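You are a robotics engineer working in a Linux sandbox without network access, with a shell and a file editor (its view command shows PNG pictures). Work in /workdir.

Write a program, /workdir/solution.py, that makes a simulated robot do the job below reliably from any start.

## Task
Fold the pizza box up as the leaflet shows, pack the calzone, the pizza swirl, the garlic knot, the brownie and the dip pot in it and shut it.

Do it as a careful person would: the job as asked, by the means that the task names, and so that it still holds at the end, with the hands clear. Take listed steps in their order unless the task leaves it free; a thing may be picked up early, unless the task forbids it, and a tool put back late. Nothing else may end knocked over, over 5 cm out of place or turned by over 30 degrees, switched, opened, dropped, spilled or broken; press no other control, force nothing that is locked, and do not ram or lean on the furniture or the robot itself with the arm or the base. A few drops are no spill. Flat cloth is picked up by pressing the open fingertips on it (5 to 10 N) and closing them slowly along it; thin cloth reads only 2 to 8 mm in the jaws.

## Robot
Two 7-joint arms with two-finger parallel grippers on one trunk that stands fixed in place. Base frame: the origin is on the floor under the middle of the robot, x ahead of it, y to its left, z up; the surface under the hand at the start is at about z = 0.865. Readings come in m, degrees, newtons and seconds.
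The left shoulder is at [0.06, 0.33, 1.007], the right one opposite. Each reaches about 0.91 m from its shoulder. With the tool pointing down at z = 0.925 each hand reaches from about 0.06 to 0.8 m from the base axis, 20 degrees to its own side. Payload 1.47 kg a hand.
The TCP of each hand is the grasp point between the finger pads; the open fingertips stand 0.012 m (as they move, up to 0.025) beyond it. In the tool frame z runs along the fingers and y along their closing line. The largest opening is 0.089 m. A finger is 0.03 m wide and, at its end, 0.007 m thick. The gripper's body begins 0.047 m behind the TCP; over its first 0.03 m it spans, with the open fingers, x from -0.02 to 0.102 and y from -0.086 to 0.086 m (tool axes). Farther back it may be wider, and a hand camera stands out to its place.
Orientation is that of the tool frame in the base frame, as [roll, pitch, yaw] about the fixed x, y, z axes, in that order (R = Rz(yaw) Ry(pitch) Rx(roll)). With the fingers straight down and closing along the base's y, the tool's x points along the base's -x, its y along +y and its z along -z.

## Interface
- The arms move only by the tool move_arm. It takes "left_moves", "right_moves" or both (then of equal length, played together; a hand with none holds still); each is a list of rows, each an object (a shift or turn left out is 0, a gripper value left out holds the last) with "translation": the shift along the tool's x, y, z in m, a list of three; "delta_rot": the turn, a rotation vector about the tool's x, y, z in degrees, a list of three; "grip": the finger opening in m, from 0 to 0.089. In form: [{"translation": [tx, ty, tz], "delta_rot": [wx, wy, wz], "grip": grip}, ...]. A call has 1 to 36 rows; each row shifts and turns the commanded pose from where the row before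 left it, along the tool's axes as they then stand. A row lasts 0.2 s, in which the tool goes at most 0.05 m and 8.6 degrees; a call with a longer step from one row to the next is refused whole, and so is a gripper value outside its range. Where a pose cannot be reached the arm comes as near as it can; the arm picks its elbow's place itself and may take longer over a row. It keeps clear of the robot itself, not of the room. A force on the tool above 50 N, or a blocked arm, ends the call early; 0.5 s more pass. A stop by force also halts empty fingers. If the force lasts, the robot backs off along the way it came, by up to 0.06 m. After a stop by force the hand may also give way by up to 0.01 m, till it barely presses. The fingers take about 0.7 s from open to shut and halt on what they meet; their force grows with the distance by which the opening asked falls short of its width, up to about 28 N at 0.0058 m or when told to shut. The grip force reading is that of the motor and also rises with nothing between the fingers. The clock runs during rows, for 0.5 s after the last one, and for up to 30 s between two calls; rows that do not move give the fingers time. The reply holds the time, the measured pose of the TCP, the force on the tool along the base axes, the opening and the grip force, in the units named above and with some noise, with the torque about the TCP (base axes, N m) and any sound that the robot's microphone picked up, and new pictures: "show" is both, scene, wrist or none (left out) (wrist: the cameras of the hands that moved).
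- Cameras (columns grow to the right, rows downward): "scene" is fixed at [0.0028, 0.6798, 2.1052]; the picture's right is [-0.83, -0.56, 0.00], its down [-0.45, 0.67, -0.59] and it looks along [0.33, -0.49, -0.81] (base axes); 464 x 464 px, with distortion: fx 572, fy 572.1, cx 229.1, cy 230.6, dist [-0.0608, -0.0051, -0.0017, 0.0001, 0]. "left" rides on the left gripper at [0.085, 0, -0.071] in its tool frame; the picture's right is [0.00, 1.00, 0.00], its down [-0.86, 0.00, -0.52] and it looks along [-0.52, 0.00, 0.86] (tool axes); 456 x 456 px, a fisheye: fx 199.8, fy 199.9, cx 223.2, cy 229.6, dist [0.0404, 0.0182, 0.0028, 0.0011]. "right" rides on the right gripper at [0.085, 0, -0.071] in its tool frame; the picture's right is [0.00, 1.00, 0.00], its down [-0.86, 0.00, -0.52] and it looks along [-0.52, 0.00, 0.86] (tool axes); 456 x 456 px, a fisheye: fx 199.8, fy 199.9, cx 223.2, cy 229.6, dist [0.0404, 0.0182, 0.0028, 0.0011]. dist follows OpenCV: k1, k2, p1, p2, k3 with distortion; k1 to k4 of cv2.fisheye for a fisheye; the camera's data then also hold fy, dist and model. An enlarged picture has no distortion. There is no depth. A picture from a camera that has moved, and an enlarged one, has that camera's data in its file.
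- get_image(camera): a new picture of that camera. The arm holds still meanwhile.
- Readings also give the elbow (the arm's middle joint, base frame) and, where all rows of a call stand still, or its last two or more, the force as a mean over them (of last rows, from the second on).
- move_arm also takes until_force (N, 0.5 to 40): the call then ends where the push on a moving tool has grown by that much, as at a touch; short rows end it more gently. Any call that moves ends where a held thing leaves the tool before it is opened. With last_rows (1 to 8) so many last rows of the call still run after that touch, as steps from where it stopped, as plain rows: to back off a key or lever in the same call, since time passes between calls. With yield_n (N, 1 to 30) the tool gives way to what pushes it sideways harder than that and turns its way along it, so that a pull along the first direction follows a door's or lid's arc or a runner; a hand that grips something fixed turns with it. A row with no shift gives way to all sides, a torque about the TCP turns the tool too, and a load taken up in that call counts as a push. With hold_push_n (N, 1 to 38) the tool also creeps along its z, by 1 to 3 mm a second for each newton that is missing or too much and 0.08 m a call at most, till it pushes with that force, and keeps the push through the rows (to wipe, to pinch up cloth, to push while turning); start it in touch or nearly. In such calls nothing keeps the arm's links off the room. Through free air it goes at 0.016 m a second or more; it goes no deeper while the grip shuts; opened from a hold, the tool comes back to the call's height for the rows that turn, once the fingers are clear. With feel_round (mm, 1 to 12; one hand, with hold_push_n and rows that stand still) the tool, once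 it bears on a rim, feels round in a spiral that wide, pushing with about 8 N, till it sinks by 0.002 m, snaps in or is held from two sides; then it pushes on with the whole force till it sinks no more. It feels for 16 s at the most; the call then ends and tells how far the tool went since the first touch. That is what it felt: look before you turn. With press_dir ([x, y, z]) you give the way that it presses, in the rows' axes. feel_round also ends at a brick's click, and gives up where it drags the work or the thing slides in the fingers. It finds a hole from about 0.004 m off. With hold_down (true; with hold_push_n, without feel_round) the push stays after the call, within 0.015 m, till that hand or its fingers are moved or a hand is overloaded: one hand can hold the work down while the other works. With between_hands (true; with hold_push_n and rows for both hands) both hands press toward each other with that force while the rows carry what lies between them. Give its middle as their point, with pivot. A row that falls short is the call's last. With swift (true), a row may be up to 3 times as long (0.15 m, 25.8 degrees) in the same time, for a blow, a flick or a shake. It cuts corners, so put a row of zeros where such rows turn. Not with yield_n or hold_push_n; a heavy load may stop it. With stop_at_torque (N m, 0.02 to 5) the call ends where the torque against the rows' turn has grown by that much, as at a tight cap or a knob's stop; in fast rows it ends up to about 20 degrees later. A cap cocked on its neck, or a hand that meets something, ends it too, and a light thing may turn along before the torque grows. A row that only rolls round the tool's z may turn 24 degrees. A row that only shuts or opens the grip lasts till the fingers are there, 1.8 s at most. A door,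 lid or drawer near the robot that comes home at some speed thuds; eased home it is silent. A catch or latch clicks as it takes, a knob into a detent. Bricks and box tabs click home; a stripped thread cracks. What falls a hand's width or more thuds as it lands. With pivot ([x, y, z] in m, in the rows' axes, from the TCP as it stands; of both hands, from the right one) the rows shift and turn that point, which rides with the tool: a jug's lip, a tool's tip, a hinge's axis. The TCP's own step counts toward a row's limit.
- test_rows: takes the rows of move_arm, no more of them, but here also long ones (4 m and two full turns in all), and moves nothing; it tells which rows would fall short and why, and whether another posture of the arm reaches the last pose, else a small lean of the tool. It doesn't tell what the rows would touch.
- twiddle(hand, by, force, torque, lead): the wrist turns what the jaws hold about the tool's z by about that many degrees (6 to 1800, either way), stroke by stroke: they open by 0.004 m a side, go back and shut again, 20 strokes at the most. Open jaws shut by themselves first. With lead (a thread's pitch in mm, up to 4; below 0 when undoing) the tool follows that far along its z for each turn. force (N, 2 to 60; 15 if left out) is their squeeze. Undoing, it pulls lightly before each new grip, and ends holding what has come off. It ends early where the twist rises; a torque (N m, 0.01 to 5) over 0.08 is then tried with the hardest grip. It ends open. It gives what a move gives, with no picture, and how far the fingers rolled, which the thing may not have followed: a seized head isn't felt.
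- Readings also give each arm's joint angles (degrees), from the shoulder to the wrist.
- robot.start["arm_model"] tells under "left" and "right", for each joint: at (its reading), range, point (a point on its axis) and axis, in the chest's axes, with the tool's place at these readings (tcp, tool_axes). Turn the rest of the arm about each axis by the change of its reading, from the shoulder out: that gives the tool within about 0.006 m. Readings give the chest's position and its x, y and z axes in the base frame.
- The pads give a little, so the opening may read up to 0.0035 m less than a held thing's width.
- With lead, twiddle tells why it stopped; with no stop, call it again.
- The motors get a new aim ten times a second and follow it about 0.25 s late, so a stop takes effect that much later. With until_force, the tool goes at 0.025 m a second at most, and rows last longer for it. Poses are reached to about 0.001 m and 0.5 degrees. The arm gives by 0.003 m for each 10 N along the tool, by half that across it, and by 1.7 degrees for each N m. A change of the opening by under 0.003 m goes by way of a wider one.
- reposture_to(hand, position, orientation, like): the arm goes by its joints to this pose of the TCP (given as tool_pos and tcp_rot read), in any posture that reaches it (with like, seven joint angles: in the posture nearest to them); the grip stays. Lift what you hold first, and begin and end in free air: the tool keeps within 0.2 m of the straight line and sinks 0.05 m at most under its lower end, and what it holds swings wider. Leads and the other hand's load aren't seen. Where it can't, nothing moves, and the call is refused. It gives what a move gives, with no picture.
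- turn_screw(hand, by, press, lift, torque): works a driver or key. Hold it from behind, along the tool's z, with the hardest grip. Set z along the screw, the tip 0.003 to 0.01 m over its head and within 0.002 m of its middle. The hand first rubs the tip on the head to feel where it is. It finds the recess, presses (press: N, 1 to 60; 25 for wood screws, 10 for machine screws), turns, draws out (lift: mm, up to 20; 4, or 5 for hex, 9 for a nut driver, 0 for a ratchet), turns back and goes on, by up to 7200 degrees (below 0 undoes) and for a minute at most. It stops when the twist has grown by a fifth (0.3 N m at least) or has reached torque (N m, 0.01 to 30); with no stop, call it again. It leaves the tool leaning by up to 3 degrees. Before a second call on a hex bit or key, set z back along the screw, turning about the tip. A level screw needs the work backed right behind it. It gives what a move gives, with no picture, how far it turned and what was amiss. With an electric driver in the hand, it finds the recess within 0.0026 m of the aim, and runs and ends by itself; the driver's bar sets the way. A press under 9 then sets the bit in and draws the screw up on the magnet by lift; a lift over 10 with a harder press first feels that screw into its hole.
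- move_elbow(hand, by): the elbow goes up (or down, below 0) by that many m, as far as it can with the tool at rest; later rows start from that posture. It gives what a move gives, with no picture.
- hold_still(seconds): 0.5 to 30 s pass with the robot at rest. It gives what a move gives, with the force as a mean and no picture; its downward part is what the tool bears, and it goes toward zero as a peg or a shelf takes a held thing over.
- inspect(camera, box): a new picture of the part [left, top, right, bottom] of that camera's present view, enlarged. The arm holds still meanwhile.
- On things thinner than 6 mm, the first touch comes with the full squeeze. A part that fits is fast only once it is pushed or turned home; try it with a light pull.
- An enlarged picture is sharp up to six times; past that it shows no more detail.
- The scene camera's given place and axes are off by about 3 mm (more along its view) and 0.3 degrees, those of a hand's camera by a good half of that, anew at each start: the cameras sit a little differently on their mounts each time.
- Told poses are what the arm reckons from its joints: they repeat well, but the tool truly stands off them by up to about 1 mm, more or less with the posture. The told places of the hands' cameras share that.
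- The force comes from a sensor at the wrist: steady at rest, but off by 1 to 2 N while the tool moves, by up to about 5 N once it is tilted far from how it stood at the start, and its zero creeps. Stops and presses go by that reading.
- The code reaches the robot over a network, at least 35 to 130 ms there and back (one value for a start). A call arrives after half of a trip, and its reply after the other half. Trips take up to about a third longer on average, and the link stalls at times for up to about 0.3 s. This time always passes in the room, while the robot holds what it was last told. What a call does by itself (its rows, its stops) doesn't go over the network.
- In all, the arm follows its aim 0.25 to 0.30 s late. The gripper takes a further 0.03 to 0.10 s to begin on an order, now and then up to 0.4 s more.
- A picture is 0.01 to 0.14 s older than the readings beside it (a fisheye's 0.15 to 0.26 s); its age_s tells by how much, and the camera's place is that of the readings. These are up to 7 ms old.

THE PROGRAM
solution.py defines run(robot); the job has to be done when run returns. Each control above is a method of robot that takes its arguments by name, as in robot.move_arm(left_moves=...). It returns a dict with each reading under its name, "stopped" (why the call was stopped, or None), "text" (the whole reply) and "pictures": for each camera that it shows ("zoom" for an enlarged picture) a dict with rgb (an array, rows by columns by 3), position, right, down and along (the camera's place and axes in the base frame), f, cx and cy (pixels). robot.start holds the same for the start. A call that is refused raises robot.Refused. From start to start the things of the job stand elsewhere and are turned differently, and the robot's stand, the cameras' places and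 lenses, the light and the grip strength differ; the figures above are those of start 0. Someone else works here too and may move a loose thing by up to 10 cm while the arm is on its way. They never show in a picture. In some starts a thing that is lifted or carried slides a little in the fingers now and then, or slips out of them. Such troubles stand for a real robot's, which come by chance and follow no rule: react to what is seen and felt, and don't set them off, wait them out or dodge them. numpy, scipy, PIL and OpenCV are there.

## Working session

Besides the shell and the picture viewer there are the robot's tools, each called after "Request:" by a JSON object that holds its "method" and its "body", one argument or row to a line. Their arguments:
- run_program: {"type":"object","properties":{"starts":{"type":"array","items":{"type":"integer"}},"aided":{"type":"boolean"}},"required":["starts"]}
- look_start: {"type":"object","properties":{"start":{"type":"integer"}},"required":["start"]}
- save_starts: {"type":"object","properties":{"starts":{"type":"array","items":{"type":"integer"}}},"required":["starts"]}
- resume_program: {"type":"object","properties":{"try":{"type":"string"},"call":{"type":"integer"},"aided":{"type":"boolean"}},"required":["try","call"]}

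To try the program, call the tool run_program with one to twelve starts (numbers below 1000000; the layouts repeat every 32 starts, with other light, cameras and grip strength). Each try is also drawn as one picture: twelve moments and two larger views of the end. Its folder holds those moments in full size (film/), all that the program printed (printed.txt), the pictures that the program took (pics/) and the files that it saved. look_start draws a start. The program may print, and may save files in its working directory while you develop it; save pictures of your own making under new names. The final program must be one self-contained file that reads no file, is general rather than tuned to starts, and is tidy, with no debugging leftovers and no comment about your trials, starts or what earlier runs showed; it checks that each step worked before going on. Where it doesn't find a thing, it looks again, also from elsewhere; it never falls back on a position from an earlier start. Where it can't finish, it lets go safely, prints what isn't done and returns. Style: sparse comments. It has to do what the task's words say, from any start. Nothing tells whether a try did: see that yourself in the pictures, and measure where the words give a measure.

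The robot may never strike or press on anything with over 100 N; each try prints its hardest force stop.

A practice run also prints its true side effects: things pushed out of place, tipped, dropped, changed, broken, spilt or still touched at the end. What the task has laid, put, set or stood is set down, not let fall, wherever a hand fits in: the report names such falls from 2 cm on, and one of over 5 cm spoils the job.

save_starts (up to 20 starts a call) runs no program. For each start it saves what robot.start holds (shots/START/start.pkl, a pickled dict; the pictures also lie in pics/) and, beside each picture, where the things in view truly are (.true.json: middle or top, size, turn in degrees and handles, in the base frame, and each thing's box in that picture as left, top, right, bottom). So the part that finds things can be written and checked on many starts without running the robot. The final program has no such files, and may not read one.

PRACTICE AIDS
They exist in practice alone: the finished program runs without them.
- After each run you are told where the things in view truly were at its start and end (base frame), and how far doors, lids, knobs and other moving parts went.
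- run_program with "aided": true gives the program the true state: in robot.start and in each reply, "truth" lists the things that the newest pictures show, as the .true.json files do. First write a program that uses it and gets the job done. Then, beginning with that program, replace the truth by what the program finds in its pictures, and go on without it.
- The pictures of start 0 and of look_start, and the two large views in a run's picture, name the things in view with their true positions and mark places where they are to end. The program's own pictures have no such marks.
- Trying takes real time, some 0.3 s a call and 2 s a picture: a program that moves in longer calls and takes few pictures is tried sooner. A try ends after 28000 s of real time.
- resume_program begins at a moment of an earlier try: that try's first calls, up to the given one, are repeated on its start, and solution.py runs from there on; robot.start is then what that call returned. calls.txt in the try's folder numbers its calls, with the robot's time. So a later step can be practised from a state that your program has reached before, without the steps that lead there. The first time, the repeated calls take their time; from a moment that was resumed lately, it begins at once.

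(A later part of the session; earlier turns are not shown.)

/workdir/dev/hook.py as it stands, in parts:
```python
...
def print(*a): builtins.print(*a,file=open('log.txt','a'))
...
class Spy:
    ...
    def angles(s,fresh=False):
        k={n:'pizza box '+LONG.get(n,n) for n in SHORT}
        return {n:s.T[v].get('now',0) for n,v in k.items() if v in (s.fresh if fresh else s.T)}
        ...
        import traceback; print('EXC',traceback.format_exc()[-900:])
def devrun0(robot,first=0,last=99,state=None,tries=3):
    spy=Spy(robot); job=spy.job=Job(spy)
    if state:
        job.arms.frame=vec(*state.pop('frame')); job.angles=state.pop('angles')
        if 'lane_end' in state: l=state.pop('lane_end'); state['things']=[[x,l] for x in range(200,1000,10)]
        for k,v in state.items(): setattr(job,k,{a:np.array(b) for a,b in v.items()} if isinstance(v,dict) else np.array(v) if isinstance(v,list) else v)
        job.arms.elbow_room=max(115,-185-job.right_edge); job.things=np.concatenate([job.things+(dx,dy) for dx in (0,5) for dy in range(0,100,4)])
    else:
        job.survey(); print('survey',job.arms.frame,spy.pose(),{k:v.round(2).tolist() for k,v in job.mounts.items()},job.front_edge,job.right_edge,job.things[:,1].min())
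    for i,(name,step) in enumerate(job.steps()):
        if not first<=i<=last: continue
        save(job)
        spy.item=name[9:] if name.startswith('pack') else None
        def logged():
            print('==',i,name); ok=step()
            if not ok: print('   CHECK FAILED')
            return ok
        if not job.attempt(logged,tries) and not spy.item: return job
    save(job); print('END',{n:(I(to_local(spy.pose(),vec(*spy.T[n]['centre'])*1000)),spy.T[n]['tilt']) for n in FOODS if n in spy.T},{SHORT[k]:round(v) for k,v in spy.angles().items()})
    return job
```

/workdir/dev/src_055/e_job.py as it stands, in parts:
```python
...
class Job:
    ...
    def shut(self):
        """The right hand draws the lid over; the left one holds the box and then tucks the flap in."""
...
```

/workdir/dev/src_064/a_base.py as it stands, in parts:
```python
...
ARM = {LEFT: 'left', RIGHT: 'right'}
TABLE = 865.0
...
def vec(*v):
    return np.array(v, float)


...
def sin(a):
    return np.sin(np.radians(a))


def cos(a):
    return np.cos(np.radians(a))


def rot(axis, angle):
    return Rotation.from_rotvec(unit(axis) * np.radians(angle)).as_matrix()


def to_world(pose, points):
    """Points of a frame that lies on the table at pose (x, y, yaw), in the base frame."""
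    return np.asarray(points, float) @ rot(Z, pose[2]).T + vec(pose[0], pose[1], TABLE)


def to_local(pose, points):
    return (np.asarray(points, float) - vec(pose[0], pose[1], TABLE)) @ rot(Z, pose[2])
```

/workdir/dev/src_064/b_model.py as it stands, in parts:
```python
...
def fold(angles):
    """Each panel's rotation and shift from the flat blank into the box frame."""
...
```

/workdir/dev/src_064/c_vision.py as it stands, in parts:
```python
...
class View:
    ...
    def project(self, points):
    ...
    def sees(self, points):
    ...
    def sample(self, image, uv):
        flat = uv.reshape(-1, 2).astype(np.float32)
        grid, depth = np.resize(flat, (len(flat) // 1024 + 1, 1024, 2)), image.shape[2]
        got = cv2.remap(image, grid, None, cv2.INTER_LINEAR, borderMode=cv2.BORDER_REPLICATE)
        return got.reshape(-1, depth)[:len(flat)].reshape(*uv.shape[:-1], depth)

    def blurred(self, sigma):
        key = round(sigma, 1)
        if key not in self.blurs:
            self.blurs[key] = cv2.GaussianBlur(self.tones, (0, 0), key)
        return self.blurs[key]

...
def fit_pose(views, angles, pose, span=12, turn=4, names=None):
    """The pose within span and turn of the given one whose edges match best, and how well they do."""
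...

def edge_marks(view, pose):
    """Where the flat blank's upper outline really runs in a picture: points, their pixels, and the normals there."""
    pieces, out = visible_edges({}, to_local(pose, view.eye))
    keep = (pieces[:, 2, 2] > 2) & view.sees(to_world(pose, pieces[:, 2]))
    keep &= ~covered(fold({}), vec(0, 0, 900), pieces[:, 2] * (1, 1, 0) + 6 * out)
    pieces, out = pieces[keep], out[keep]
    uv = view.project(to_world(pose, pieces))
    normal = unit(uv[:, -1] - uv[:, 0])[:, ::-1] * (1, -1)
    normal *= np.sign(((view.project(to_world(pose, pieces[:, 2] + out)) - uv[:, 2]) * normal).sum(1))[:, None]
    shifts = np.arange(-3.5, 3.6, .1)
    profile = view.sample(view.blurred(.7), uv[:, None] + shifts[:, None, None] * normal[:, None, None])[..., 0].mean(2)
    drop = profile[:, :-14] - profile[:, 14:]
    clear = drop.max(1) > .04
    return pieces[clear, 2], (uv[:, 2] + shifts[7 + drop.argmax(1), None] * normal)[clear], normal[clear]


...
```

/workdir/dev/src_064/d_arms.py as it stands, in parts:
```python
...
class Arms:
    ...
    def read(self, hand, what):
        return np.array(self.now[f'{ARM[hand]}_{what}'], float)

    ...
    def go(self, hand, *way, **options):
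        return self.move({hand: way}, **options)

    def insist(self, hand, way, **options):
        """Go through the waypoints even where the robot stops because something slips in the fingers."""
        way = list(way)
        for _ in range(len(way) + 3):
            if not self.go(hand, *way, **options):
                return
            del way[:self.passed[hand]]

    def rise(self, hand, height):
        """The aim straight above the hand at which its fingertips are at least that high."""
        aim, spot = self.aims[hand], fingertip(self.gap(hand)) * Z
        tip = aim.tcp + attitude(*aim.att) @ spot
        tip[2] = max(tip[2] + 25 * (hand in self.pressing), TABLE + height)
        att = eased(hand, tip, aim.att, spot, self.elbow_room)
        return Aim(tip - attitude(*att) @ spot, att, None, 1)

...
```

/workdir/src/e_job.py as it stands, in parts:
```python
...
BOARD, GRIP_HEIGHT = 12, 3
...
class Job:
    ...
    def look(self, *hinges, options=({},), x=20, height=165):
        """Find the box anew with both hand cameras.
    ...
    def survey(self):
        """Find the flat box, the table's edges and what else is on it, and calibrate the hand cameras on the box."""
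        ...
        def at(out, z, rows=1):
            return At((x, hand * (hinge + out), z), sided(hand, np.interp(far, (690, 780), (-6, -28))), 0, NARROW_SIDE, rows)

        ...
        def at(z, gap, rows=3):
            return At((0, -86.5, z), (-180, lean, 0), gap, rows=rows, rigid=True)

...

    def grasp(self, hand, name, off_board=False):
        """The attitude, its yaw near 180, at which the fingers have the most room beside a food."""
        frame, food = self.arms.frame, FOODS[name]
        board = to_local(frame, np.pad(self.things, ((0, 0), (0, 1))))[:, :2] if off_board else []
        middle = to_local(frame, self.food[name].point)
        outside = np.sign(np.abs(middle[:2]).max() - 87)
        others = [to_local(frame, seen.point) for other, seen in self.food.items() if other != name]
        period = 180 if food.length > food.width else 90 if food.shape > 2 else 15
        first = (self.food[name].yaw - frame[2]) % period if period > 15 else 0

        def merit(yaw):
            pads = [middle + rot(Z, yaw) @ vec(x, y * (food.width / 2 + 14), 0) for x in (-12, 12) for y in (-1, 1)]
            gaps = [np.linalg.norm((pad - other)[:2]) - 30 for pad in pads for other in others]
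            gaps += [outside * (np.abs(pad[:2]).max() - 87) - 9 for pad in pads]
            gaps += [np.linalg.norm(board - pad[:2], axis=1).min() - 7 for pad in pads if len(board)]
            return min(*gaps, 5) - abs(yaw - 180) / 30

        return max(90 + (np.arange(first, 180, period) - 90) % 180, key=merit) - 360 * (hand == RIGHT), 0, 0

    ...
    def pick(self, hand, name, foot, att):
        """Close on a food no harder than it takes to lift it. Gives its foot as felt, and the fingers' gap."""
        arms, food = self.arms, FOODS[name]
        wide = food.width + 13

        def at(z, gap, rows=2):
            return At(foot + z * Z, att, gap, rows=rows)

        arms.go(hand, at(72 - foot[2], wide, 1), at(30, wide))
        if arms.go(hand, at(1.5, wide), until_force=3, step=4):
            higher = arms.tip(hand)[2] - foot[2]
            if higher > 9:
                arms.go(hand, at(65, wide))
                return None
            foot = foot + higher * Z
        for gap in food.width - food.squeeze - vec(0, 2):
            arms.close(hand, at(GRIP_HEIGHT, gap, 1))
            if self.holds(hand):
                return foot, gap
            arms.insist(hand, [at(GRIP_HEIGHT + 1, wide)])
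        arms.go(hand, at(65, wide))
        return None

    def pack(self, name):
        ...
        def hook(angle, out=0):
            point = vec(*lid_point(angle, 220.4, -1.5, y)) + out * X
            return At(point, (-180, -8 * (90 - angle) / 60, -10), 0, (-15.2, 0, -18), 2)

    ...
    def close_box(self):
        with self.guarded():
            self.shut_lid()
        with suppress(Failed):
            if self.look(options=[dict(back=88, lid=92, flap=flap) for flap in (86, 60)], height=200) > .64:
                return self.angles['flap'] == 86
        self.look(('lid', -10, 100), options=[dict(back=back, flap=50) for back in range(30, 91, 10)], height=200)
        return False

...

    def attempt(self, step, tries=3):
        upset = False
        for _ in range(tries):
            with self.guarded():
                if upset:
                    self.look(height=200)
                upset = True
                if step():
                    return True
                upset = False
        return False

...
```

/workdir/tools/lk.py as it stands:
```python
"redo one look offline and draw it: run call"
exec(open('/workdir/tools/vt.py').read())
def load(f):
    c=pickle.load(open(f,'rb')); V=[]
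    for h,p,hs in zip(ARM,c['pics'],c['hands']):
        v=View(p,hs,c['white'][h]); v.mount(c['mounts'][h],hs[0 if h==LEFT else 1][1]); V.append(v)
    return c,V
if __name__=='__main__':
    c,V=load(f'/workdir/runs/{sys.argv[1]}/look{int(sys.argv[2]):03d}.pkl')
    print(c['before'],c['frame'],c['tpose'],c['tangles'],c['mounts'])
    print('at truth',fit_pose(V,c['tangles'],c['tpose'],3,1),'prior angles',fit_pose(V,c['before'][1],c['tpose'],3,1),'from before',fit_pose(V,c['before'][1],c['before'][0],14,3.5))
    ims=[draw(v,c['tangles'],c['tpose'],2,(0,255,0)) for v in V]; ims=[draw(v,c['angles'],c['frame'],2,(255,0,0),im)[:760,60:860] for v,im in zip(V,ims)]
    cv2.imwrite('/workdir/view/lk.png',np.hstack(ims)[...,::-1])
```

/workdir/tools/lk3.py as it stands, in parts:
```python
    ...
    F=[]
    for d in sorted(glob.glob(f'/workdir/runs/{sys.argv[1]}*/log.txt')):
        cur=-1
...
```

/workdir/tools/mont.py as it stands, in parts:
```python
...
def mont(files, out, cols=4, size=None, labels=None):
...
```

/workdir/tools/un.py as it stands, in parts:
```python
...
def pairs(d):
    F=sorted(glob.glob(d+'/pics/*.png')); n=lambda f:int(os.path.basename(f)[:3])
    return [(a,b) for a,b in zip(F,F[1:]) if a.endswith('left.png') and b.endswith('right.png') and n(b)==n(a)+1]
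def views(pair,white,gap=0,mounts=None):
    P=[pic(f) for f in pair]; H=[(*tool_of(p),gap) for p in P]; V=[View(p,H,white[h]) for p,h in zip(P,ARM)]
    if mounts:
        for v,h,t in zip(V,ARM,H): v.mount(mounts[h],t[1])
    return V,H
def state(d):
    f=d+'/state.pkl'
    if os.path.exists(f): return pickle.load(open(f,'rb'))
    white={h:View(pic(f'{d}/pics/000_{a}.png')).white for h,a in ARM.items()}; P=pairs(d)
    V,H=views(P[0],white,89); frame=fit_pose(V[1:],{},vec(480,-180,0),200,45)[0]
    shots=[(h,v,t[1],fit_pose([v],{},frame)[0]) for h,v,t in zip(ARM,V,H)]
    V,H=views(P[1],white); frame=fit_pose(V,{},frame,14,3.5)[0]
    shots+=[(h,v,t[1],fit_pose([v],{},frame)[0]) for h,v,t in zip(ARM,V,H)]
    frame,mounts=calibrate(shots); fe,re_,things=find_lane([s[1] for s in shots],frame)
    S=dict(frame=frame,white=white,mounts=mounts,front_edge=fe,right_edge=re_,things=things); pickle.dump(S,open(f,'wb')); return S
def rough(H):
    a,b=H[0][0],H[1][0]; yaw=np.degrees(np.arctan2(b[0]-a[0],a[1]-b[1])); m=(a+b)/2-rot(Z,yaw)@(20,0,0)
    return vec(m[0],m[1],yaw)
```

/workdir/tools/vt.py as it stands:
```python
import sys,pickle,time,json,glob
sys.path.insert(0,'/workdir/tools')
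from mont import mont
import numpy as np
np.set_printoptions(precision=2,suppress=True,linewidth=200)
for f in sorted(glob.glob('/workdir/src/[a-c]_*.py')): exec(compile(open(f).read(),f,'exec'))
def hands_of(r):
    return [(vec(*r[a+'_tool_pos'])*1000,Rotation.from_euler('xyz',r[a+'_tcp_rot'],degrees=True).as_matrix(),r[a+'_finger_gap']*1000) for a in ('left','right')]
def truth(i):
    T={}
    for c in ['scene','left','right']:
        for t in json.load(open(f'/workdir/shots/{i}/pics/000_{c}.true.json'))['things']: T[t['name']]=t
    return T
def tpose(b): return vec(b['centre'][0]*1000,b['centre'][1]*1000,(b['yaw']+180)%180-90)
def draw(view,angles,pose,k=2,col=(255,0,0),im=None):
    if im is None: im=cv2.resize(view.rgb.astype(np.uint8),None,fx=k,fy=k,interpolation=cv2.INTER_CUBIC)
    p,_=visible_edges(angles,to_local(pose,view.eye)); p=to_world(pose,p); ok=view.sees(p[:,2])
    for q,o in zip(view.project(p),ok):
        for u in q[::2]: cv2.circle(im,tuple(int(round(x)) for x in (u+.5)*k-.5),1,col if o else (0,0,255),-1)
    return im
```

View /workdir/view/a.png

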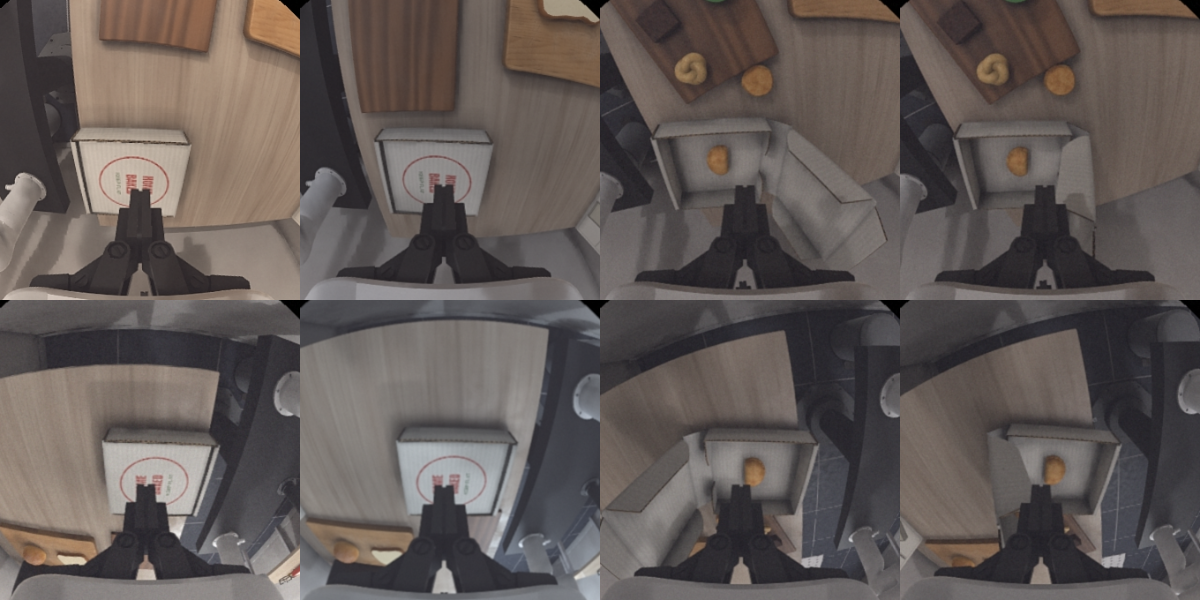

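```bash
cd /workdir && cat > /tmp/b.py <<'E'
exec(open('/workdir/tools/un.py').read())
exec(open('/workdir/tools/lk.py').read().split("if __name__")[0])
import multiprocessing as mp
A={'left side':90,'right side':90,'front':89,'rim':84,'inner':95,'left wing':94,'right wing':94,**{f'{s} {e} ear':89 for s in ARM.values() for e in ('front','back')}}
def one(d):
    if d.endswith('pkl'):
        c,V=load(d); f=c['before'][0]
    else:
        S=state(d); P=[p for p in pairs(d) if int(os.path.basename(p[0])[:3])>250]
        if not P: return None
        V,H=views(P[0],S['white'],0,S['mounts']); f=rough(H)
    a={**A,'back':88,'lid':94,'flap':86}; pose=fit_pose(V,a,f,14,3.5)[0]
    if fit_pose(V,a,pose,3,1)[1]<.42: pose=fit_pose(V,a,f,130,32)[0]
    pose,m=fit_pose(V,a,pose,3,1)
    for v in V: v.blurs={}
    return d[14:34],V,pose,m
D=sorted(glob.glob('/workdir/runs/065_*'))+[sorted(glob.glob(d+'/look*.pkl'))[-1] for d in sorted(glob.glob('/workdir/runs/06[02]_*')) if not d.endswith(('71','76'))]+['/workdir/runs/063_start76/look012.pkl']+[f'/workdir/runs/064_start76/look0{n}.pkl' for n in (13,35,58)]
with mp.Pool(2) as p: R=[r for r in p.map(one,D) if r]
pickle.dump(R,open('/workdir/dev/shut.pkl','wb'))
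ims=[]
for n,V,pose,m in R:
    g=np.stack(np.meshgrid(np.arange(100,-100,-1.6),np.arange(100,-100,-1.6),indexing='ij'),-1); G=to_world(pose,np.dstack([g,np.full(g.shape[:2],48.5)]))
    v=V[0]; ims.append(np.clip(v.sample(v.rgb,v.project(G))*(.4+.6*v.sees(G))[...,None]*1.3,0,255).astype(np.uint8))
mont(ims,'/workdir/view/a.png',10,labels=['']*len(ims))
E
python3 /tmp/b.py
```

```text
(no output)
```

View /workdir/view/a.png

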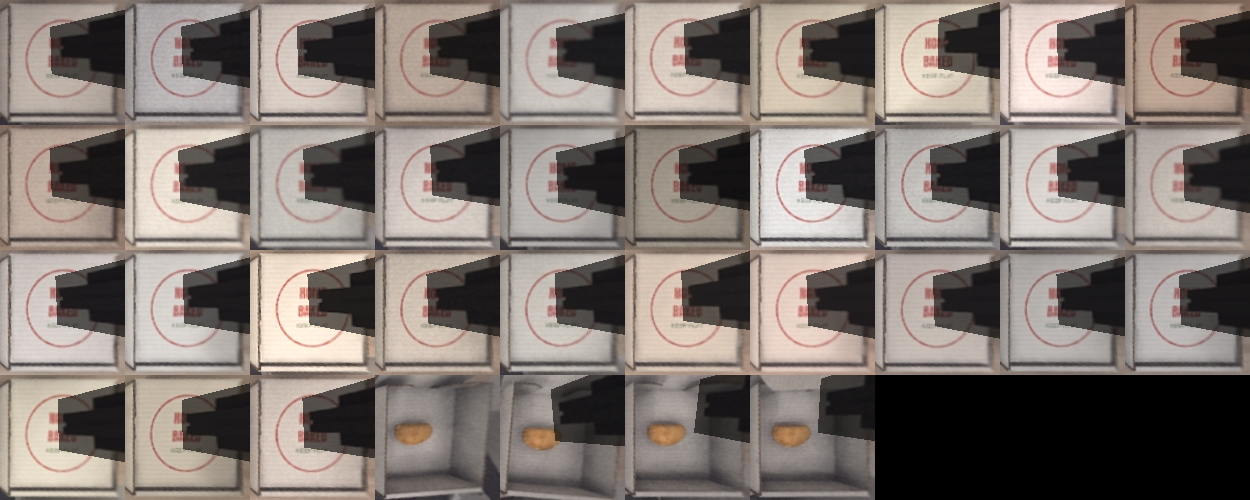

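```bash
cd /workdir && cat > /tmp/c.py <<'E'
exec(open('/workdir/tools/un.py').read())
R_=pickle.load(open('/workdir/dev/shut.pkl','rb'))
def ring(views,pose,lid,r0=61,c=226):
    R,t=fold(dict(back=88,lid=lid))['lid']; turn=np.arange(0,360,5); found=[]
    points=to_world(pose,np.array([np.c_[c+r*cos(turn),r*sin(turn),0*turn] for r in (r0-5,r0,r0+5)])@R.T+t)
    for view in views:
        inner,on,outer=view.sample(view.blurred(.7),view.project(points))[...,2]
        found+=list((np.minimum(inner,outer)-on)[view.sees(points).all(0)])
    return np.median(found)
import itertools
S=sorted((np.mean([ring(V,p,94,r,c) for n,V,p,m in R_[:33:4]]),r,c) for r in (59,60,61,62,63) for c in (225,226,227,228))[-3:]; print(S); _,r,c=S[-1]
for n,V,p,m in R_:
    s=[ring(V,p,l,r,c) for l in range(70,99,2)]; print(n,f'{m:.2f}',70+2*np.argmax(s),f'{max(s):.3f} at94 {s[12]:.3f} at86 {s[8]:.3f}')
E
python3 /tmp/c.py
```

```text
[(np.float32(0.13870369), 59, 228), (np.float32(0.1439859), 59, 227), (np.float32(0.14665478), 59, 226)]
065_start100 0.74 94 0.133 at94 0.133 at86 -0.077
065_start101 0.67 94 0.150 at94 0.150 at86 -0.064
065_start102 0.73 94 0.188 at94 0.188 at86 -0.084
065_start103 0.73 94 0.145 at94 0.145 at86 -0.057
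065_start105 0.67 94 0.119 at94 0.119 at86 -0.042
065_start106 0.73 94 0.138 at94 0.138 at86 -0.089
065_start107 0.71 92 0.136 at94 0.135 at86 -0.085
065_start108 0.75 94 0.165 at94 0.165 at86 -0.084
065_start109 0.77 94 0.177 at94 0.177 at86 -0.063
065_start110 0.78 94 0.175 at94 0.175 at86 -0.063
065_start111 0.74 94 0.130 at94 0.130 at86 -0.096
060_start40/look270. 0.72 94 0.141 at94 0.141 at86 -0.062
060_start46/look267. 0.69 94 0.097 at94 0.097 at86 -0.067
060_start49/look270. 0.78 94 0.167 at94 0.167 at86 -0.099
060_start53/look277. 0.73 94 0.156 at94 0.156 at86 -0.076
060_start57/look265. 0.70 94 0.134 at94 0.134 at86 -0.084
060_start58/look276. 0.71 94 0.145 at94 0.145 at86 -0.083
060_start61/look262. 0.68 94 0.116 at94 0.116 at86 -0.096
060_start62/look292. 0.74 94 0.156 at94 0.156 at86 -0.063
060_start63/look264. 0.68 94 0.126 at94 0.126 at86 -0.075
060_start64/look257. 0.68 92 0.181 at94 0.176 at86 -0.096
060_start67/look258. 0.69 94 0.160 at94 0.160 at86 -0.079
062_start65/look272. 0.74 94 0.179 at94 0.179 at86 -0.110
062_start66/look277. 0.76 94 0.170 at94 0.170 at86 -0.072
062_start68/look254. 0.74 94 0.158 at94 0.158 at86 -0.085
062_start69/look263. 0.76 94 0.186 at94 0.186 at86 -0.077
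062_start70/look262. 0.73 94 0.182 at94 0.182 at86 -0.084
062_start73/look263. 0.76 94 0.171 at94 0.171 at86 -0.076
062_start74/look283. 0.68 94 0.127 at94 0.127 at86 -0.048
062_start75/look262. 0.68 94 0.145 at94 0.145 at86 -0.067
062_start77/look267. 0.75 94 0.145 at94 0.145 at86 -0.062
062_start79/look267. 0.76 94 0.156 at94 0.156 at86 -0.056
062_start80/look275. 0.71 94 0.187 at94 0.187 at86 -0.063
063_start76/look012. 0.46 70 -0.010 at94 -0.012 at86 -0.016
064_start76/look013. 0.42 84 -0.005 at94 -0.007 at86 -0.011
064_start76/look035. 0.63 74 -0.005 at94 -0.010 at86 -0.019
064_start76/look058. 0.62 78 -0.009 at94 -0.015 at86 -0.010
```

```bash
cd /workdir && cat rs2 && python3 - <<'E'
p='src/e_job.py'; s=open(p).read()
def rep(a,b):
    global s
    assert s.count(a)==1,(s.count(a),a)
    s=s.replace(a,b)
rep("""            if self.look(options=[dict(back=88, lid=92, flap=flap) for flap in (86, 60)], height=200) > .64:
                return self.angles['flap'] == 86
""","""            self.look(options=[dict(back=88, lid=93.5, flap=86)], height=200)
            if ring_shows(self.views, self.angles, self.arms.frame):
                return True
""")
rep("""            if higher > 9:
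                arms.go(hand, at(65, wide))
                return None
""","""            if higher > 9:
                board = self.board() - foot
                board = board[np.linalg.norm(board, axis=1) < 50]
                if foot[2] < BOARD / 2 and len(board):
                    # A finger stands on the board's edge: push the food clear with it.
                    across = rot(Z, att[0]) @ Y
                    arms.go(hand, at(higher + 1.5, wide))
                    foot = foot - 32 * across * np.sign(board.mean(0) @ across)
                    arms.go(hand, at(higher + 1.5, wide), until_force=4, step=4)
                arms.insist(hand, [arms.rise(hand, 65)])
                return None
""")
rep("""        board = to_local(frame, np.pad(self.things, ((0, 0), (0, 1))))[:, :2] if off_board else []
""","""        board = self.board()[:, :2] if off_board else []
""")
rep("""    def grasp(self, hand, name, off_board=False):
""","""    def board(self):
        return to_local(self.arms.frame, np.pad(self.things, ((0, 0), (0, 1)), constant_values=TABLE))

    def grasp(self, hand, name, off_board=False):
""")
rep("def attempt(self, step, tries=3):","def attempt(self, step, tries=5):")
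open(p,'w').write(s)
p='src/c_vision.py'; s=open(p).read()
rep("""def edge_marks(view, pose):
""","""def ring_shows(views, angles, pose):
    \"\"\"Whether the red ring printed on the lid's outside is seen where these angles put it.\"\"\"
    (R, t), turn, redder = fold(angles)['lid'], np.arange(0, 360, 5), []
    rings = to_world(pose, np.array([np.c_[226 + r * cos(turn), r * sin(turn), 0 * turn] for r in (54, 59, 64)]) @ R.T + t)
    for view in views:
        inner, on, outer = view.sample(view.blurred(.7), view.project(rings))[..., 2]
        redder += list((np.minimum(inner, outer) - on)[view.sees(rings).all(0)])
    return len(redder) > 20 and np.median(redder) > .03


def edge_marks(view, pose):
""")
open(p,'w').write(s)
E
sed -i 's/def devrun0(robot,first=0,last=99,state=None,tries=3)/def devrun0(robot,first=0,last=99,state=None,tries=5)/' dev/hook.py
cat > /tmp/c.py <<'E'
exec(open('/workdir/tools/un.py').read())
R_=pickle.load(open('/workdir/dev/shut.pkl','rb'))
print([int(ring_shows(V,dict(back=88,lid=93.5),p)) for n,V,p,m in R_])
d='/workdir/runs/065_start104'; S=state(d); A={'left side':90,'right side':90,'front':89,'rim':84,'inner':95,'left wing':94,'right wing':94,**{f'{s} {e} ear':89 for s in ARM.values() for e in ('front','back')},'back':29,'lid':0,'flap':50}
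V,H=views(pairs(d)[-1],S['white'],0,S['mounts']); f,m=fit_pose(V,A,vec(435,-150,1),14,3.5); print(f,m,S['front_edge'],S['right_edge'],len(S['things']))
st=dict(frame=f.tolist(),angles=A,white={k:v.tolist() for k,v in S['white'].items()},mounts={k:v.tolist() for k,v in S['mounts'].items()},front_edge=float(S['front_edge']),right_edge=float(S['right_edge']),things=S['things'][S['things'][:,0]<520].round().tolist())
open(d+'/log.txt','w').write('STATE 158 '+repr(st)+'\n')
E
python3 /tmp/c.py
```

```text
#!/bin/bash
# ./rs2 "run_start STATEcall time first last extra_angles [frame]" ... : one dev solution for several resumes, chosen by robot time
python3 - "$@" <<'P'
import sys
o='def run(robot):\n    C=[\n'
for a in sys.argv[1:]:
    d,call,t,first,last,ang,*fr=a.split('|')
    S=[l for l in open(f'/workdir/runs/{d}/log.txt') if l.startswith(f'STATE {call} ')][-1].split(' ',2)[2].strip()
    o+=f'({t},{first},{last},{S},{ang},{fr[0] if fr else None}),\n'
o+="""]
    if robot.start['time_s']<1: return devrun(robot) and None
    t,first,last,S,ang,fr=min(C,key=lambda c:abs(c[0]-robot.start['time_s'])); S['angles'].update(ang)
    if fr: S['frame']=fr
    devrun(robot,first,last,S)
"""
open('/tmp/rs2.py','w').write(o)
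P
/workdir/mk /tmp/rs2.py
[1, 1, 1, 1, 1, 1, 1, 1, 1, 1, 1, 1, 1, 1, 1, 1, 1, 1, 1, 1, 1, 1, 1, 1, 1, 1, 1, 1, 1, 1, 1, 1, 1, 0, 0, 0, 0]
[ 434.12 -148.69    1.44] 0.5443247001589709 240.76323575514863 -346.32666615092523 20038
```

```bash
cd /workdir && python3 - <<'E'
p='dev/hook.py'; s=open(p).read()
a="job.things=np.concatenate([job.things+(dx,dy) for dx in (0,5) for dy in range(0,100,4)])"
assert a in s; s=s.replace(a,"job.things=job.things if len(job.things)>200 else np.concatenate([job.things+(dx,dy) for dx in (0,5) for dy in range(0,100,4)])")
a="job.survey(); print("
assert a in s; s=s.replace(a,"job.survey(); pickle.dump(job.things,open('things.pkl','wb')); print(")
open(p,'w').write(s)
p='rs2'; s=open(p).read()
a="    o+=f'({t}"
s=s.replace(a,"""    import os,pickle
    if os.path.exists(f'/workdir/runs/{d}/things.pkl'): S=repr({**eval(S),'things':pickle.load(open(f'/workdir/runs/{d}/things.pkl','rb')).round().tolist()})
"""+a)
open(p,'w').write(s)
E
./rs2 "065_start104|158|421.7|12|18|{}"
```

```text
(no output)
```

Request:
{"method": "resume_program", "body": {
  "try": "065_start104",
  "call": 158,
  "aided": true
}}

```text
start 104: the program ran to its end; ended at 670 s after 165 calls; force stops 0; side effects: none; picture: runs/066_start104/film.png
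truly, at the start (base frame, m): pizza box middle [0.46, -0.071, 0.866], turned -89.0 degrees; calzone middle [0.336, 0.144, 0.888], turned 167.0 degrees; pizza box inside top [0.462, -0.071, 0.868], turned -89.0 degrees; pizza swirl middle [0.342, 0.303, 0.886], turned 77.0 degrees; garlic knot middle [0.42, 0.277, 0.888], turned 77.0 degrees; brownie middle [0.396, 0.202, 0.887], turned 77.0 degrees; dip pot middle [0.318, 0.227, 0.888], turned 77.0 degrees; serving board middle [0.358, 0.214, 0.871], turned 73.0 degrees; pizza box front wall middle [0.344, -0.073, 0.866], turned to -0.0 degrees (shut 90.0, open 0.0); pizza box left front ear middle [0.341, 0.038, 0.866], turned to -0.0 degrees (shut 90.0, open 0.0); pizza box wall top middle [0.317, -0.073, 0.866], turned to -0.0 degrees (shut 90.0, open 0.0); pizza box left side middle [0.459, 0.039, 0.866], turned to 0.0 degrees (shut 90.0, open 0.0); pizza box inner wall middle [0.29, -0.074, 0.866], turned to 0.0 degrees (shut 90.0, open 0.0); pizza box right front ear middle [0.344, -0.183, 0.866], turned to -0.0 degrees (shut 90.0, open 0.0); pizza box right side middle [0.462, -0.182, 0.866], turned to 0.0 degrees (shut 90.0, open 0.0); pizza box back wall middle [0.576, -0.07, 0.866], turned to -0.0 degrees (shut 90.0, open 0.0)
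truly, at the end (base frame, m): pizza box inside top [0.434, -0.15, 0.868], turned -90.0 degrees; pizza box right lid wing middle [0.436, -0.231, 0.893], turned to 95.3 degrees (shut 90.0, open 0.0); pizza box left lid wing middle [0.437, -0.069, 0.893], turned to 92.2 degrees (shut 90.0, open 0.0); pizza box right side middle [0.432, -0.237, 0.891], turned to 89.9 degrees (shut 90.0, open 0.0); pizza box left side middle [0.433, -0.064, 0.891], turned to 89.9 degrees (shut 90.0, open 0.0); pizza box lid middle [0.439, -0.15, 0.912], turned to 94.3 degrees (shut 90.0, open 0.0); pizza box wall top middle [0.344, -0.15, 0.915], turned to 85.2 degrees (shut 90.0, open 0.0); pizza box back wall middle [0.525, -0.151, 0.891], turned to 87.5 degrees (shut 90.0, open 0.0); pizza box lid flap middle [0.352, -0.15, 0.889], turned to 85.4 degrees (shut 90.0, open 0.0); pizza box inner wall middle [0.348, -0.15, 0.891], turned to 93.9 degrees (shut 90.0, open 0.0); pizza box front wall middle [0.341, -0.15, 0.891], turned to 89.4 degrees (shut 90.0, open 0.0); serving board middle [0.358, 0.214, 0.871], turned 73.0 degrees; slice of bread middle [0.595, 0.24, 0.893], turned -80.0 degrees; wooden board middle [0.685, 0.22, 0.876], turned -2.0 degrees; bread roll middle [0.745, 0.21, 0.91]
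truly, parts that move: pizza box front wall turns from 90 (shut) to 0 (open) degrees: -0 at the start, -0 to 90.5 on the way, 89.4 at the end; pizza box left front ear turns from 90 (shut) to 0 (open) degrees: -0 at the start, -68.3 to 154.3 on the way, 89.6 at the end; pizza box wall top turns from 90 (shut) to 0 (open) degrees: -0 at the start, -0 to 91.5 on the way, 85.2 at the end; pizza box left side turns from 90 (shut) to 0 (open) degrees: 0 at the start, 0 to 157.6 on the way, 89.9 at the end; pizza box inner wall turns from 90 (shut) to 0 (open) degrees: 0 at the start, 0 to 109.6 on the way, 93.9 at the end; pizza box right front ear turns from 90 (shut) to 0 (open) degrees: -0 at the start, -72 to 154.8 on the way, 89.6 at the end; pizza box right side turns from 90 (shut) to 0 (open) degrees: 0 at the start, 0 to 158.8 on the way, 89.9 at the end; pizza box back wall turns from 90 (shut) to 0 (open) degrees: -0 at the start, -0.2 to 90.5 on the way, 87.5 at the end
```

```bash
cd /workdir; grep -v "^STATE" runs/066_start104/log.txt | cut -c1-170 | sed -n '1,42p'; grep "^END\|CHECK\|^==" runs/066_start104/log.txt
```

```text
== 12 pack the calzone
#1 t424 L(-134,402,184)a(181,0,0)F(0,-1,0)g79f0.0 box(1,-1,0) cal(-68,207,11)
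SPY 2 dip0.83(0,2) cal0.77(1,11) gar0.75(-1,3) bro0.71(1,1) piz0.69(-1,4)
#3 t426 L(-134,402,184)a(182,0,0)F(0,0,0)g79f0.1 box(1,-1,0) cal(-68,207,11)
#4 t428 L(-138,172,105)a(215,0,0)F(0,0,1)g70f0.0 box(1,-1,0) cal(-68,207,11)
SPY 5 cal0.83(2,-1)
#6 t430 L(-67,207,71)a(212,0,0)F(0,0,0)g70f0.0 box(1,-1,0) cal(-68,207,11)
SPY 7 cal0.72(7,3)
AIM (array([-65.6, 205.5,   0.7]), (np.float64(210.0625), 0, 0))
#8 t431 L(-66,205,30)a(212,0,0)F(0,0,1)g53f0.1 box(1,-1,0) cal(-68,207,11)
#9 t433 L(-66,205,12)a(212,0,0)F(0,0,1)g53f0.1 box(1,-1,0) cal(-68,207,11) !! touch 
#10 t434 L(-66,206,13)a(211,0,0)F(0,0,0)g53f0.0 box(1,-1,0) cal(-68,207,11)
#11 t436 L(-51,179,14)a(211,0,0)F(0,0,1)g53f0.0 box(1,-1,0) cal(-56,189,11)
#12 t437 L(-50,179,65)a(211,0,0)F(0,0,0)g53f0.0 box(1,-1,0) cal(-56,189,11)
   CHECK FAILED
== 12 pack the calzone
#13 t438 L(-50,179,126)a(211,0,0)F(0,0,0)g53f0.1 box(1,-1,0) cal(-56,189,11)
#14 t439 L(-50,179,126)a(211,0,0)F(-1,0,0)g53f0.0 R(-12,-235,200)a(-179,0,0)F(0,0,0)g60f0.1 box(1,-1,0) cal(-56,189,11) REPOSTURE (43,-7,0,117,0,70,75)(38,-7,5,117,1,70,7
#15 t440 L(-139,164,104)a(211,0,0)F(0,0,0)g70f0.1 box(1,-1,0) cal(-56,189,11)
SPY 16 cal0.84(1,1)
#17 t443 L(-56,189,72)a(219,0,0)F(-1,0,0)g70f0.0 box(1,-1,0) cal(-56,189,11)
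SPY 18 cal0.80(7,3)
AIM (array([-54.9, 188.5,   0. ]), (np.float64(217.5625), 0, 0))
#19 t445 L(-54,188,30)a(219,0,0)F(0,0,0)g53f0.0 box(1,-1,0) cal(-56,189,11)
#20 t447 L(-55,188,1)a(219,0,0)F(0,0,0)g53f0.1 box(1,-1,0) cal(-56,189,11)
#21 t449 L(-55,188,3)a(219,0,0)F(0,0,1)g37f1.7 box(1,-1,0) cal(-55,188,11)
#22 t450 L(-55,188,3)a(219,0,0)F(0,0,1)g37f1.7 R(-12,-235,200)a(-179,0,0)F(0,-1,0)g60f0.1 box(1,-1,0) cal(-55,188,11)
#23 t451 L(-55,188,3)a(219,0,0)F(0,0,1)g37f1.5 R(-12,-235,200)a(-179,0,0)F(0,-1,0)g60f0.0 box(1,-1,0) cal(-55,188,11)
#24 t452 L(-55,188,12)a(219,0,0)F(0,0,0)g37f1.6 box(1,-1,0) cal(-55,188,20)
#25 t454 L(-38,134,43)a(271,0,0)F(0,0,0)g37f2.0 box(1,-1,0) cal(-39,134,51)
GLANCE 6 [ 4.9 -3.  -0.6] 0.67
#27 t457 L(4,0,58)a(271,0,0)F(0,0,0)g37f1.9 box(1,-1,0) cal(4,-1,66)
#28 t458 L(4,-1,32)a(271,0,0)F(0,0,0)g37f1.9 box(1,-1,0) cal(4,-1,41)
#29 t460 L(4,0,6)a(271,0,0)F(0,0,1)g37f1.8 box(1,-1,0) cal(4,0,14)
#30 t462 L(4,0,75)a(272,0,0)F(0,0,0)g47f0.0 box(1,-1,0) cal(4,0,14)
#31 t465 L(-69,1,124)a(181,0,0)F(0,0,0)g80f0.1 box(1,-1,0) cal(4,0,14)
GLANCE 6 [1.5 0.4 0. ] 0.62
SPY 33 cal0.75(3,2)
== 13 pack the pizza swirl
#34 t467 L(-70,0,124)a(182,0,0)F(0,0,0)g80f0.1 box(1,-1,0) piz(-81,454,21)
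#35 t468 L(-69,0,124)a(182,0,0)F(0,0,0)g80f0.0 R(-12,-235,200)a(-179,0,0)F(0,-1,0)g60f0.1 box(1,-1,0) piz(-81,454,21) REPOSTURE (58,18,0,88,0,74,59)(57,18,1,88,0,74,59)
#36 t471 L(-168,457,104)a(181,0,0)F(0,0,0)g78f0.0 box(1,-1,0) piz(-81,454,21)
== 12 pack the calzone
   CHECK FAILED
== 12 pack the calzone
== 13 pack the pizza swirl
== 14 pack the garlic knot
   CHECK FAILED
== 14 pack the garlic knot
== 15 pack the brownie
== 16 pack the dip pot
== 17 see that all the food is in
== 18 shut the lid
END {'calzone': ('(4,0,14)', 0), 'pizza swirl': ('(55,-35,12)', 0), 'garlic knot': ('(-48,-35,14)', 0), 'brownie': ('(-53,36,13)', 0), 'dip pot': ('(55,37,14)', 0)} {'Ls': 90, 'Rs': 90, 'LF': 90, 'RF': 90, 'LB': 89, 'RB': 89, 'fw': 89, 'wt': 85, 'iw': 94, 'bw': 88, 'lid': 94, 'Lw': 92, 'Rw': 95, 'fl': 85}
```

```bash
cd /workdir && grep -v "^STATE" runs/066_start104/log.txt | grep -A24 -m1 "^== 14" | cut -c1-210 | sed 's/ R(-12[^ ]* / /; s/box(1,-1,0)//'; grep -h "^GLANCE" runs/06[026]*/log.txt | tr -d '[]' | awk '{m=($3<0?-$3:$3); n=($4<0?-$4:$4); if(n>m)m=n; h[int(m)]++} END{for(i=0;i<12;i++)printf "%d:%d ",i,h[i]; print ""}'; grep -c "left the tool" runs/0{55,60,62}*/log.txt | head -0; for f in runs/0{49,55,60,62}*/log.txt; do awk -v f=$f '/^== /{s=$2} s>=12&&s<=17&&/left the tool|slid|slip/{print substr(f,6,11), s, substr($0,1,60)}' $f; done | head -30
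```

```text
== 14 pack the garlic knot
#56 t496 L(-70,1,125)a(182,0,0)F(-1,0,0)g79f0.1  gar(-3,426,23)
#57 t500 L(-93,431,106)a(182,0,0)F(0,0,0)g73f0.0  gar(-3,426,23)
SPY 58 dip1.01(0,1) gar0.92(0,2) bro0.89(1,2)
#59 t502 L(-4,428,73)a(181,0,0)F(0,0,0)g73f0.0  gar(-3,426,23)
SPY 60 gar0.92(-1,2) bro0.54(25,1)
AIM (array([ -3.7, 428.4,  12.7]), (np.int64(180), 0, 0))
#61 t503 L(-4,428,43)a(181,0,0)F(0,0,0)g56f0.0  gar(-3,426,23)
#62 t506 L(-4,428,14)a(181,0,0)F(0,0,0)g56f0.0  gar(-3,426,23)
#63 t507 L(-4,428,16)a(181,0,0)F(0,0,0)g39f2.0  gar(-3,428,23)
#64 t508 L(-4,428,16)a(181,0,0)F(0,0,1)g38f1.6  gar(-3,428,23)
#65 t509 L(-4,428,16)a(181,0,0)F(0,0,1)g38f1.5  gar(-3,428,23)
#66 t510 L(-4,429,26)a(181,0,0)F(0,0,0)g38f1.6  gar(-3,429,32)
#67 t513 L(-30,135,43)a(182,0,0)F(0,0,0)g38f1.9  gar(-30,134,50)
GLANCE 6 [ 3.   0.4 -0.9] 0.67
#69 t515 L(-43,24,57)a(181,0,0)F(-2,0,-1)g40f0.1  gar(-30,132,11) !! stopped in row 8 (left hand): the held thing left the tool
#70 t516 L(-41,-33,59)a(182,0,0)F(0,0,0)g40f0.0  gar(-30,132,11)
#71 t517 L(-46,-36,33)a(182,0,0)F(0,0,0)g40f0.0  gar(-30,132,11)
#72 t518 L(-45,-36,33)a(182,0,0)F(0,0,0)g40f0.1  gar(-30,132,11)
#73 t519 L(-45,-36,33)a(182,0,0)F(0,0,0)g40f0.1  gar(-30,132,11)
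#74 t521 L(-46,-36,5)a(182,0,0)F(0,0,0)g40f0.0  gar(-30,132,11)
#75 t524 L(-46,-37,77)a(182,0,0)F(-1,0,0)g50f0.1  gar(-30,132,11)
#76 t525 L(-70,-1,125)a(182,0,0)F(0,0,0)g80f0.0  gar(-30,132,11)
GLANCE 6 [ 1.5  0.  -0.1] 0.62
SPY 78 cal0.92(3,2) piz0.85(0,2) gar0.64(1,1)
0:95 1:113 2:36 3:22 4:7 5:2 6:4 7:1 8:3 9:3 10:0 11:0 
049_start0/ 12 #139 t384 L(-49,532,15)a(190,0,0)F(0,0,0)g39f0.0 box(0,1,0) 
049_start0/ 15 #205 t477 L(-76,450,19)a(191,0,0)F(0,0,0)g36f1.8 box(0,1,0) 
049_start22 12 #156 t417 L(-61,356,15)a(183,0,0)F(0,0,0)g36f3.5 box(0,0,0) 
049_start22 13 #177 t451 R(-22,196,14)a(-179,0,0)F(1,0,0)g48f0.1 box(0,0,0)
049_start22 14 #199 t480 L(-105,200,14)a(181,0,0)F(0,0,0)g42f0.1 box(0,0,0)
049_start22 14 #200 t482 L(-105,201,14)a(181,0,0)F(0,0,0)g38f2.6 box(0,0,0)
049_start22 15 #222 t510 L(-101,279,18)a(185,0,0)F(0,0,0)g39f1.1 box(0,0,0)
049_start23 12 #150 t414 L(-3,414,15)a(203,0,0)F(0,0,0)g38f0.6 box(0,-1,0) 
049_start23 12 #153 t417 L(-3,414,17)a(203,0,0)F(1,0,0)g38f0.0 box(0,-1,0) 
049_start23 13 #175 t451 R(88,277,15)a(-180,0,0)F(0,0,0)g51f0.0 box(0,-1,0)
049_start23 14 #196 t480 R(8,254,16)a(-180,0,0)F(0,-1,0)g41f0.9 box(0,-1,0)
049_start23 14 #197 t482 R(9,253,16)a(-180,0,0)F(0,0,0)g38f3.0 box(0,-1,0) 
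049_start23 15 #219 t513 L(-15,327,17)a(201,0,0)F(0,0,0)g37f2.8 box(0,-1,0)
049_start27 13 #163 t423 R(7,326,13)a(-181,0,0)F(0,0,0)g46f1.1 box(0,1,0) p
049_start31 12 #145 t403 L(-56,512,16)a(172,0,0)F(0,0,0)g39f1.1 box(2,0,0) 
049_start31 15 #208 t492 L(-105,441,17)a(178,0,0)F(0,0,0)g40f1.9 box(2,0,0)
049_start33 12 #138 t378 L(46,418,15)a(180,0,0)F(0,0,0)g36f0.1 box(-1,0,0) 
049_start33 13 #165 t419 R(75,258,15)a(-180,0,0)F(1,0,0)g46f0.5 box(-1,0,0)
049_start33 15 #210 t482 L(2,344,17)a(180,0,0)F(0,0,0)g40f1.3 box(-1,0,0) b
049_start33 15 #211 t484 L(1,344,16)a(180,0,0)F(0,0,2)g37f1.6 box(-1,0,0) b
049_start34 12 #150 t409 L(-72,329,52)a(196,0,0)F(0,-1,0)g35f0.1 box(-1,-1,
049_start34 12 #170 t433 L(-103,334,16)a(189,0,0)F(0,0,0)g35f1.8 box(-1,-1,
049_start34 14 #215 t503 L(-92,178,15)a(181,0,0)F(0,0,0)g37f1.3 box(-1,-1,0
049_start36 12 #138 t388 L(53,275,15)a(186,0,0)F(0,0,0)g39f1.6 box(0,0,0) c
049_start36 13 #160 t422 L(5,430,14)a(180,0,0)F(0,0,0)g47f0.1 box(0,0,0) pi
049_start38 12 #140 t381 L(-28,196,13)a(186,0,0)F(0,0,0)g35f1.7 box(0,-1,0)
049_start38 14 #187 t452 L(6,351,15)a(180,0,0)F(0,0,0)g42f0.6 box(0,-1,0) g
049_start38 14 #188 t454 L(6,350,15)a(180,0,0)F(0,0,0)g39f0.1 box(0,-1,0) g
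049_start38 14 #191 t457 L(6,350,16)a(180,0,0)F(0,0,0)g33f2.2 box(0,-1,0) g
049_start38 15 #213 t488 L(8,275,14)a(183,0,0)F(0,0,0)g36f2.1 box(0,-1,0) b
```

```bash
cd /workdir && for f in runs/06[026]*/log.txt; do awk -v f=$f '/^#/{p=$0} /^GLANCE/{l=$0; gsub(/[][]/," ",l); split(l,a," "); m=(a[3]<0?-a[3]:a[3]); n=(a[4]<0?-a[4]:a[4]); if(n>m)m=n; if(m>=4.5){match(p,/box\([^)]*\)/); b=substr(p,RSTART,RLENGTH); split(p,q," "); print substr(f,6,11), $0, substr(q[3],1,32), b}}' $f; done; grep -n -A9 "def glance" dev/src_060/e_job.py
```

```text
060_start40 GLANCE 6 [-4.5  1.5 -0.2] 0.58 L(-32,134,45)a(181,0,0)F(0,0,1)g box(0,0,0)
062_start71 GLANCE 6 [-6.  -1.5  1.4] 0.67 L(-7,134,44)a(272,0,0)F(0,0,0)g3 box(-8,-3,0)
062_start71 GLANCE 6 [-6.8 -2.2  0.2] 0.57 L(-70,0,125)a(182,0,0)F(0,0,0)g8 box(-8,-2,0)
062_start71 GLANCE 6 [-8.6 -3.4  1. ] 0.58 R(-70,-1,126)a(-178,0,0)F(0,0,0) box(-8,-2,0)
062_start71 GLANCE 6 [ 2.2  5.2 -0.5] 0.52 L(-71,0,124)a(183,0,0)F(0,0,0)g8 box(0,2,-1)
062_start71 GLANCE 6 [-9.4 -9.4 -3.1] 0.13 R(-70,0,124)a(-177,0,0)F(0,1,0)g box(-2,-35,45)
062_start71 GLANCE 130 [  0.2 -31.8  39.8] 0.31 R(-70,0,124)a(-177,0,0)F(0,1,0)g box(-2,-35,45)
062_start71 GLANCE 6 [-8.6 -8.6 -1.8] 0.12 R(-70,0,124)a(-177,0,0)F(0,1,0)g box(-2,-35,45)
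062_start71 GLANCE 130 [ -3.2 -35.2  39.8] 0.30 R(-70,0,124)a(-177,0,0)F(0,1,0)g box(-2,-35,45)
062_start71 GLANCE 6 [ 7.1  6.4 -0.6] 0.11 L(-70,0,125)a(183,0,0)F(1,0,0)g8 box(-12,1,43)
062_start71 GLANCE 130 [-9.5  0.2 39.8] 0.37 L(-70,0,125)a(183,0,0)F(1,0,0)g8 box(-12,1,43)
062_start71 GLANCE 6 [ 6.8  6.4 -0.8] 0.11 L(-70,0,125)a(183,0,0)F(0,0,0)g8 box(-12,1,43)
062_start71 GLANCE 130 [-8.2  1.8 39.8] 0.37 L(-70,0,125)a(183,0,0)F(0,0,0)g8 box(-12,1,43)
062_start71 GLANCE 6 [-9.  -1.1  2.4] 0.12 L(-70,1,125)a(183,0,0)F(0,0,0)g8 box(-12,0,42)
062_start71 GLANCE 130 [-12.5  -1.2  39.8] 0.39 L(-70,1,125)a(183,0,0)F(0,0,0)g8 box(-12,0,42)
062_start79 GLANCE 6 [ 5.2  0.  -1. ] 0.65 L(-39,136,45)a(182,0,0)F(-1,0,-1 box(-1,0,0)
062_start79 GLANCE 6 [-6.8  0.8  0.1] 0.54 L(-70,1,124)a(182,0,0)F(0,0,0)g8 box(-1,0,0)
066_start10 GLANCE 6 [ 4.9 -3.  -0.6] 0.67 L(-38,134,43)a(271,0,0)F(0,0,0)g box(1,-1,0)
478:    def glance(self, hand):
479-        """Check with one camera, from where it is, that the box has not been moved."""
480-        views = [self.view(hand)]
481-        pose, match = fit_pose(views, self.angles, self.arms.frame, 6, 2)
482-        if match < .4:
483-            pose, match = fit_pose(views, self.angles, self.arms.frame, 130, 32)
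484-        if match >= .4 and np.abs(pose - self.arms.frame).max() > 7:
485-            self.arms.frame = pose
486-
487-    def packed(self, hand):
```

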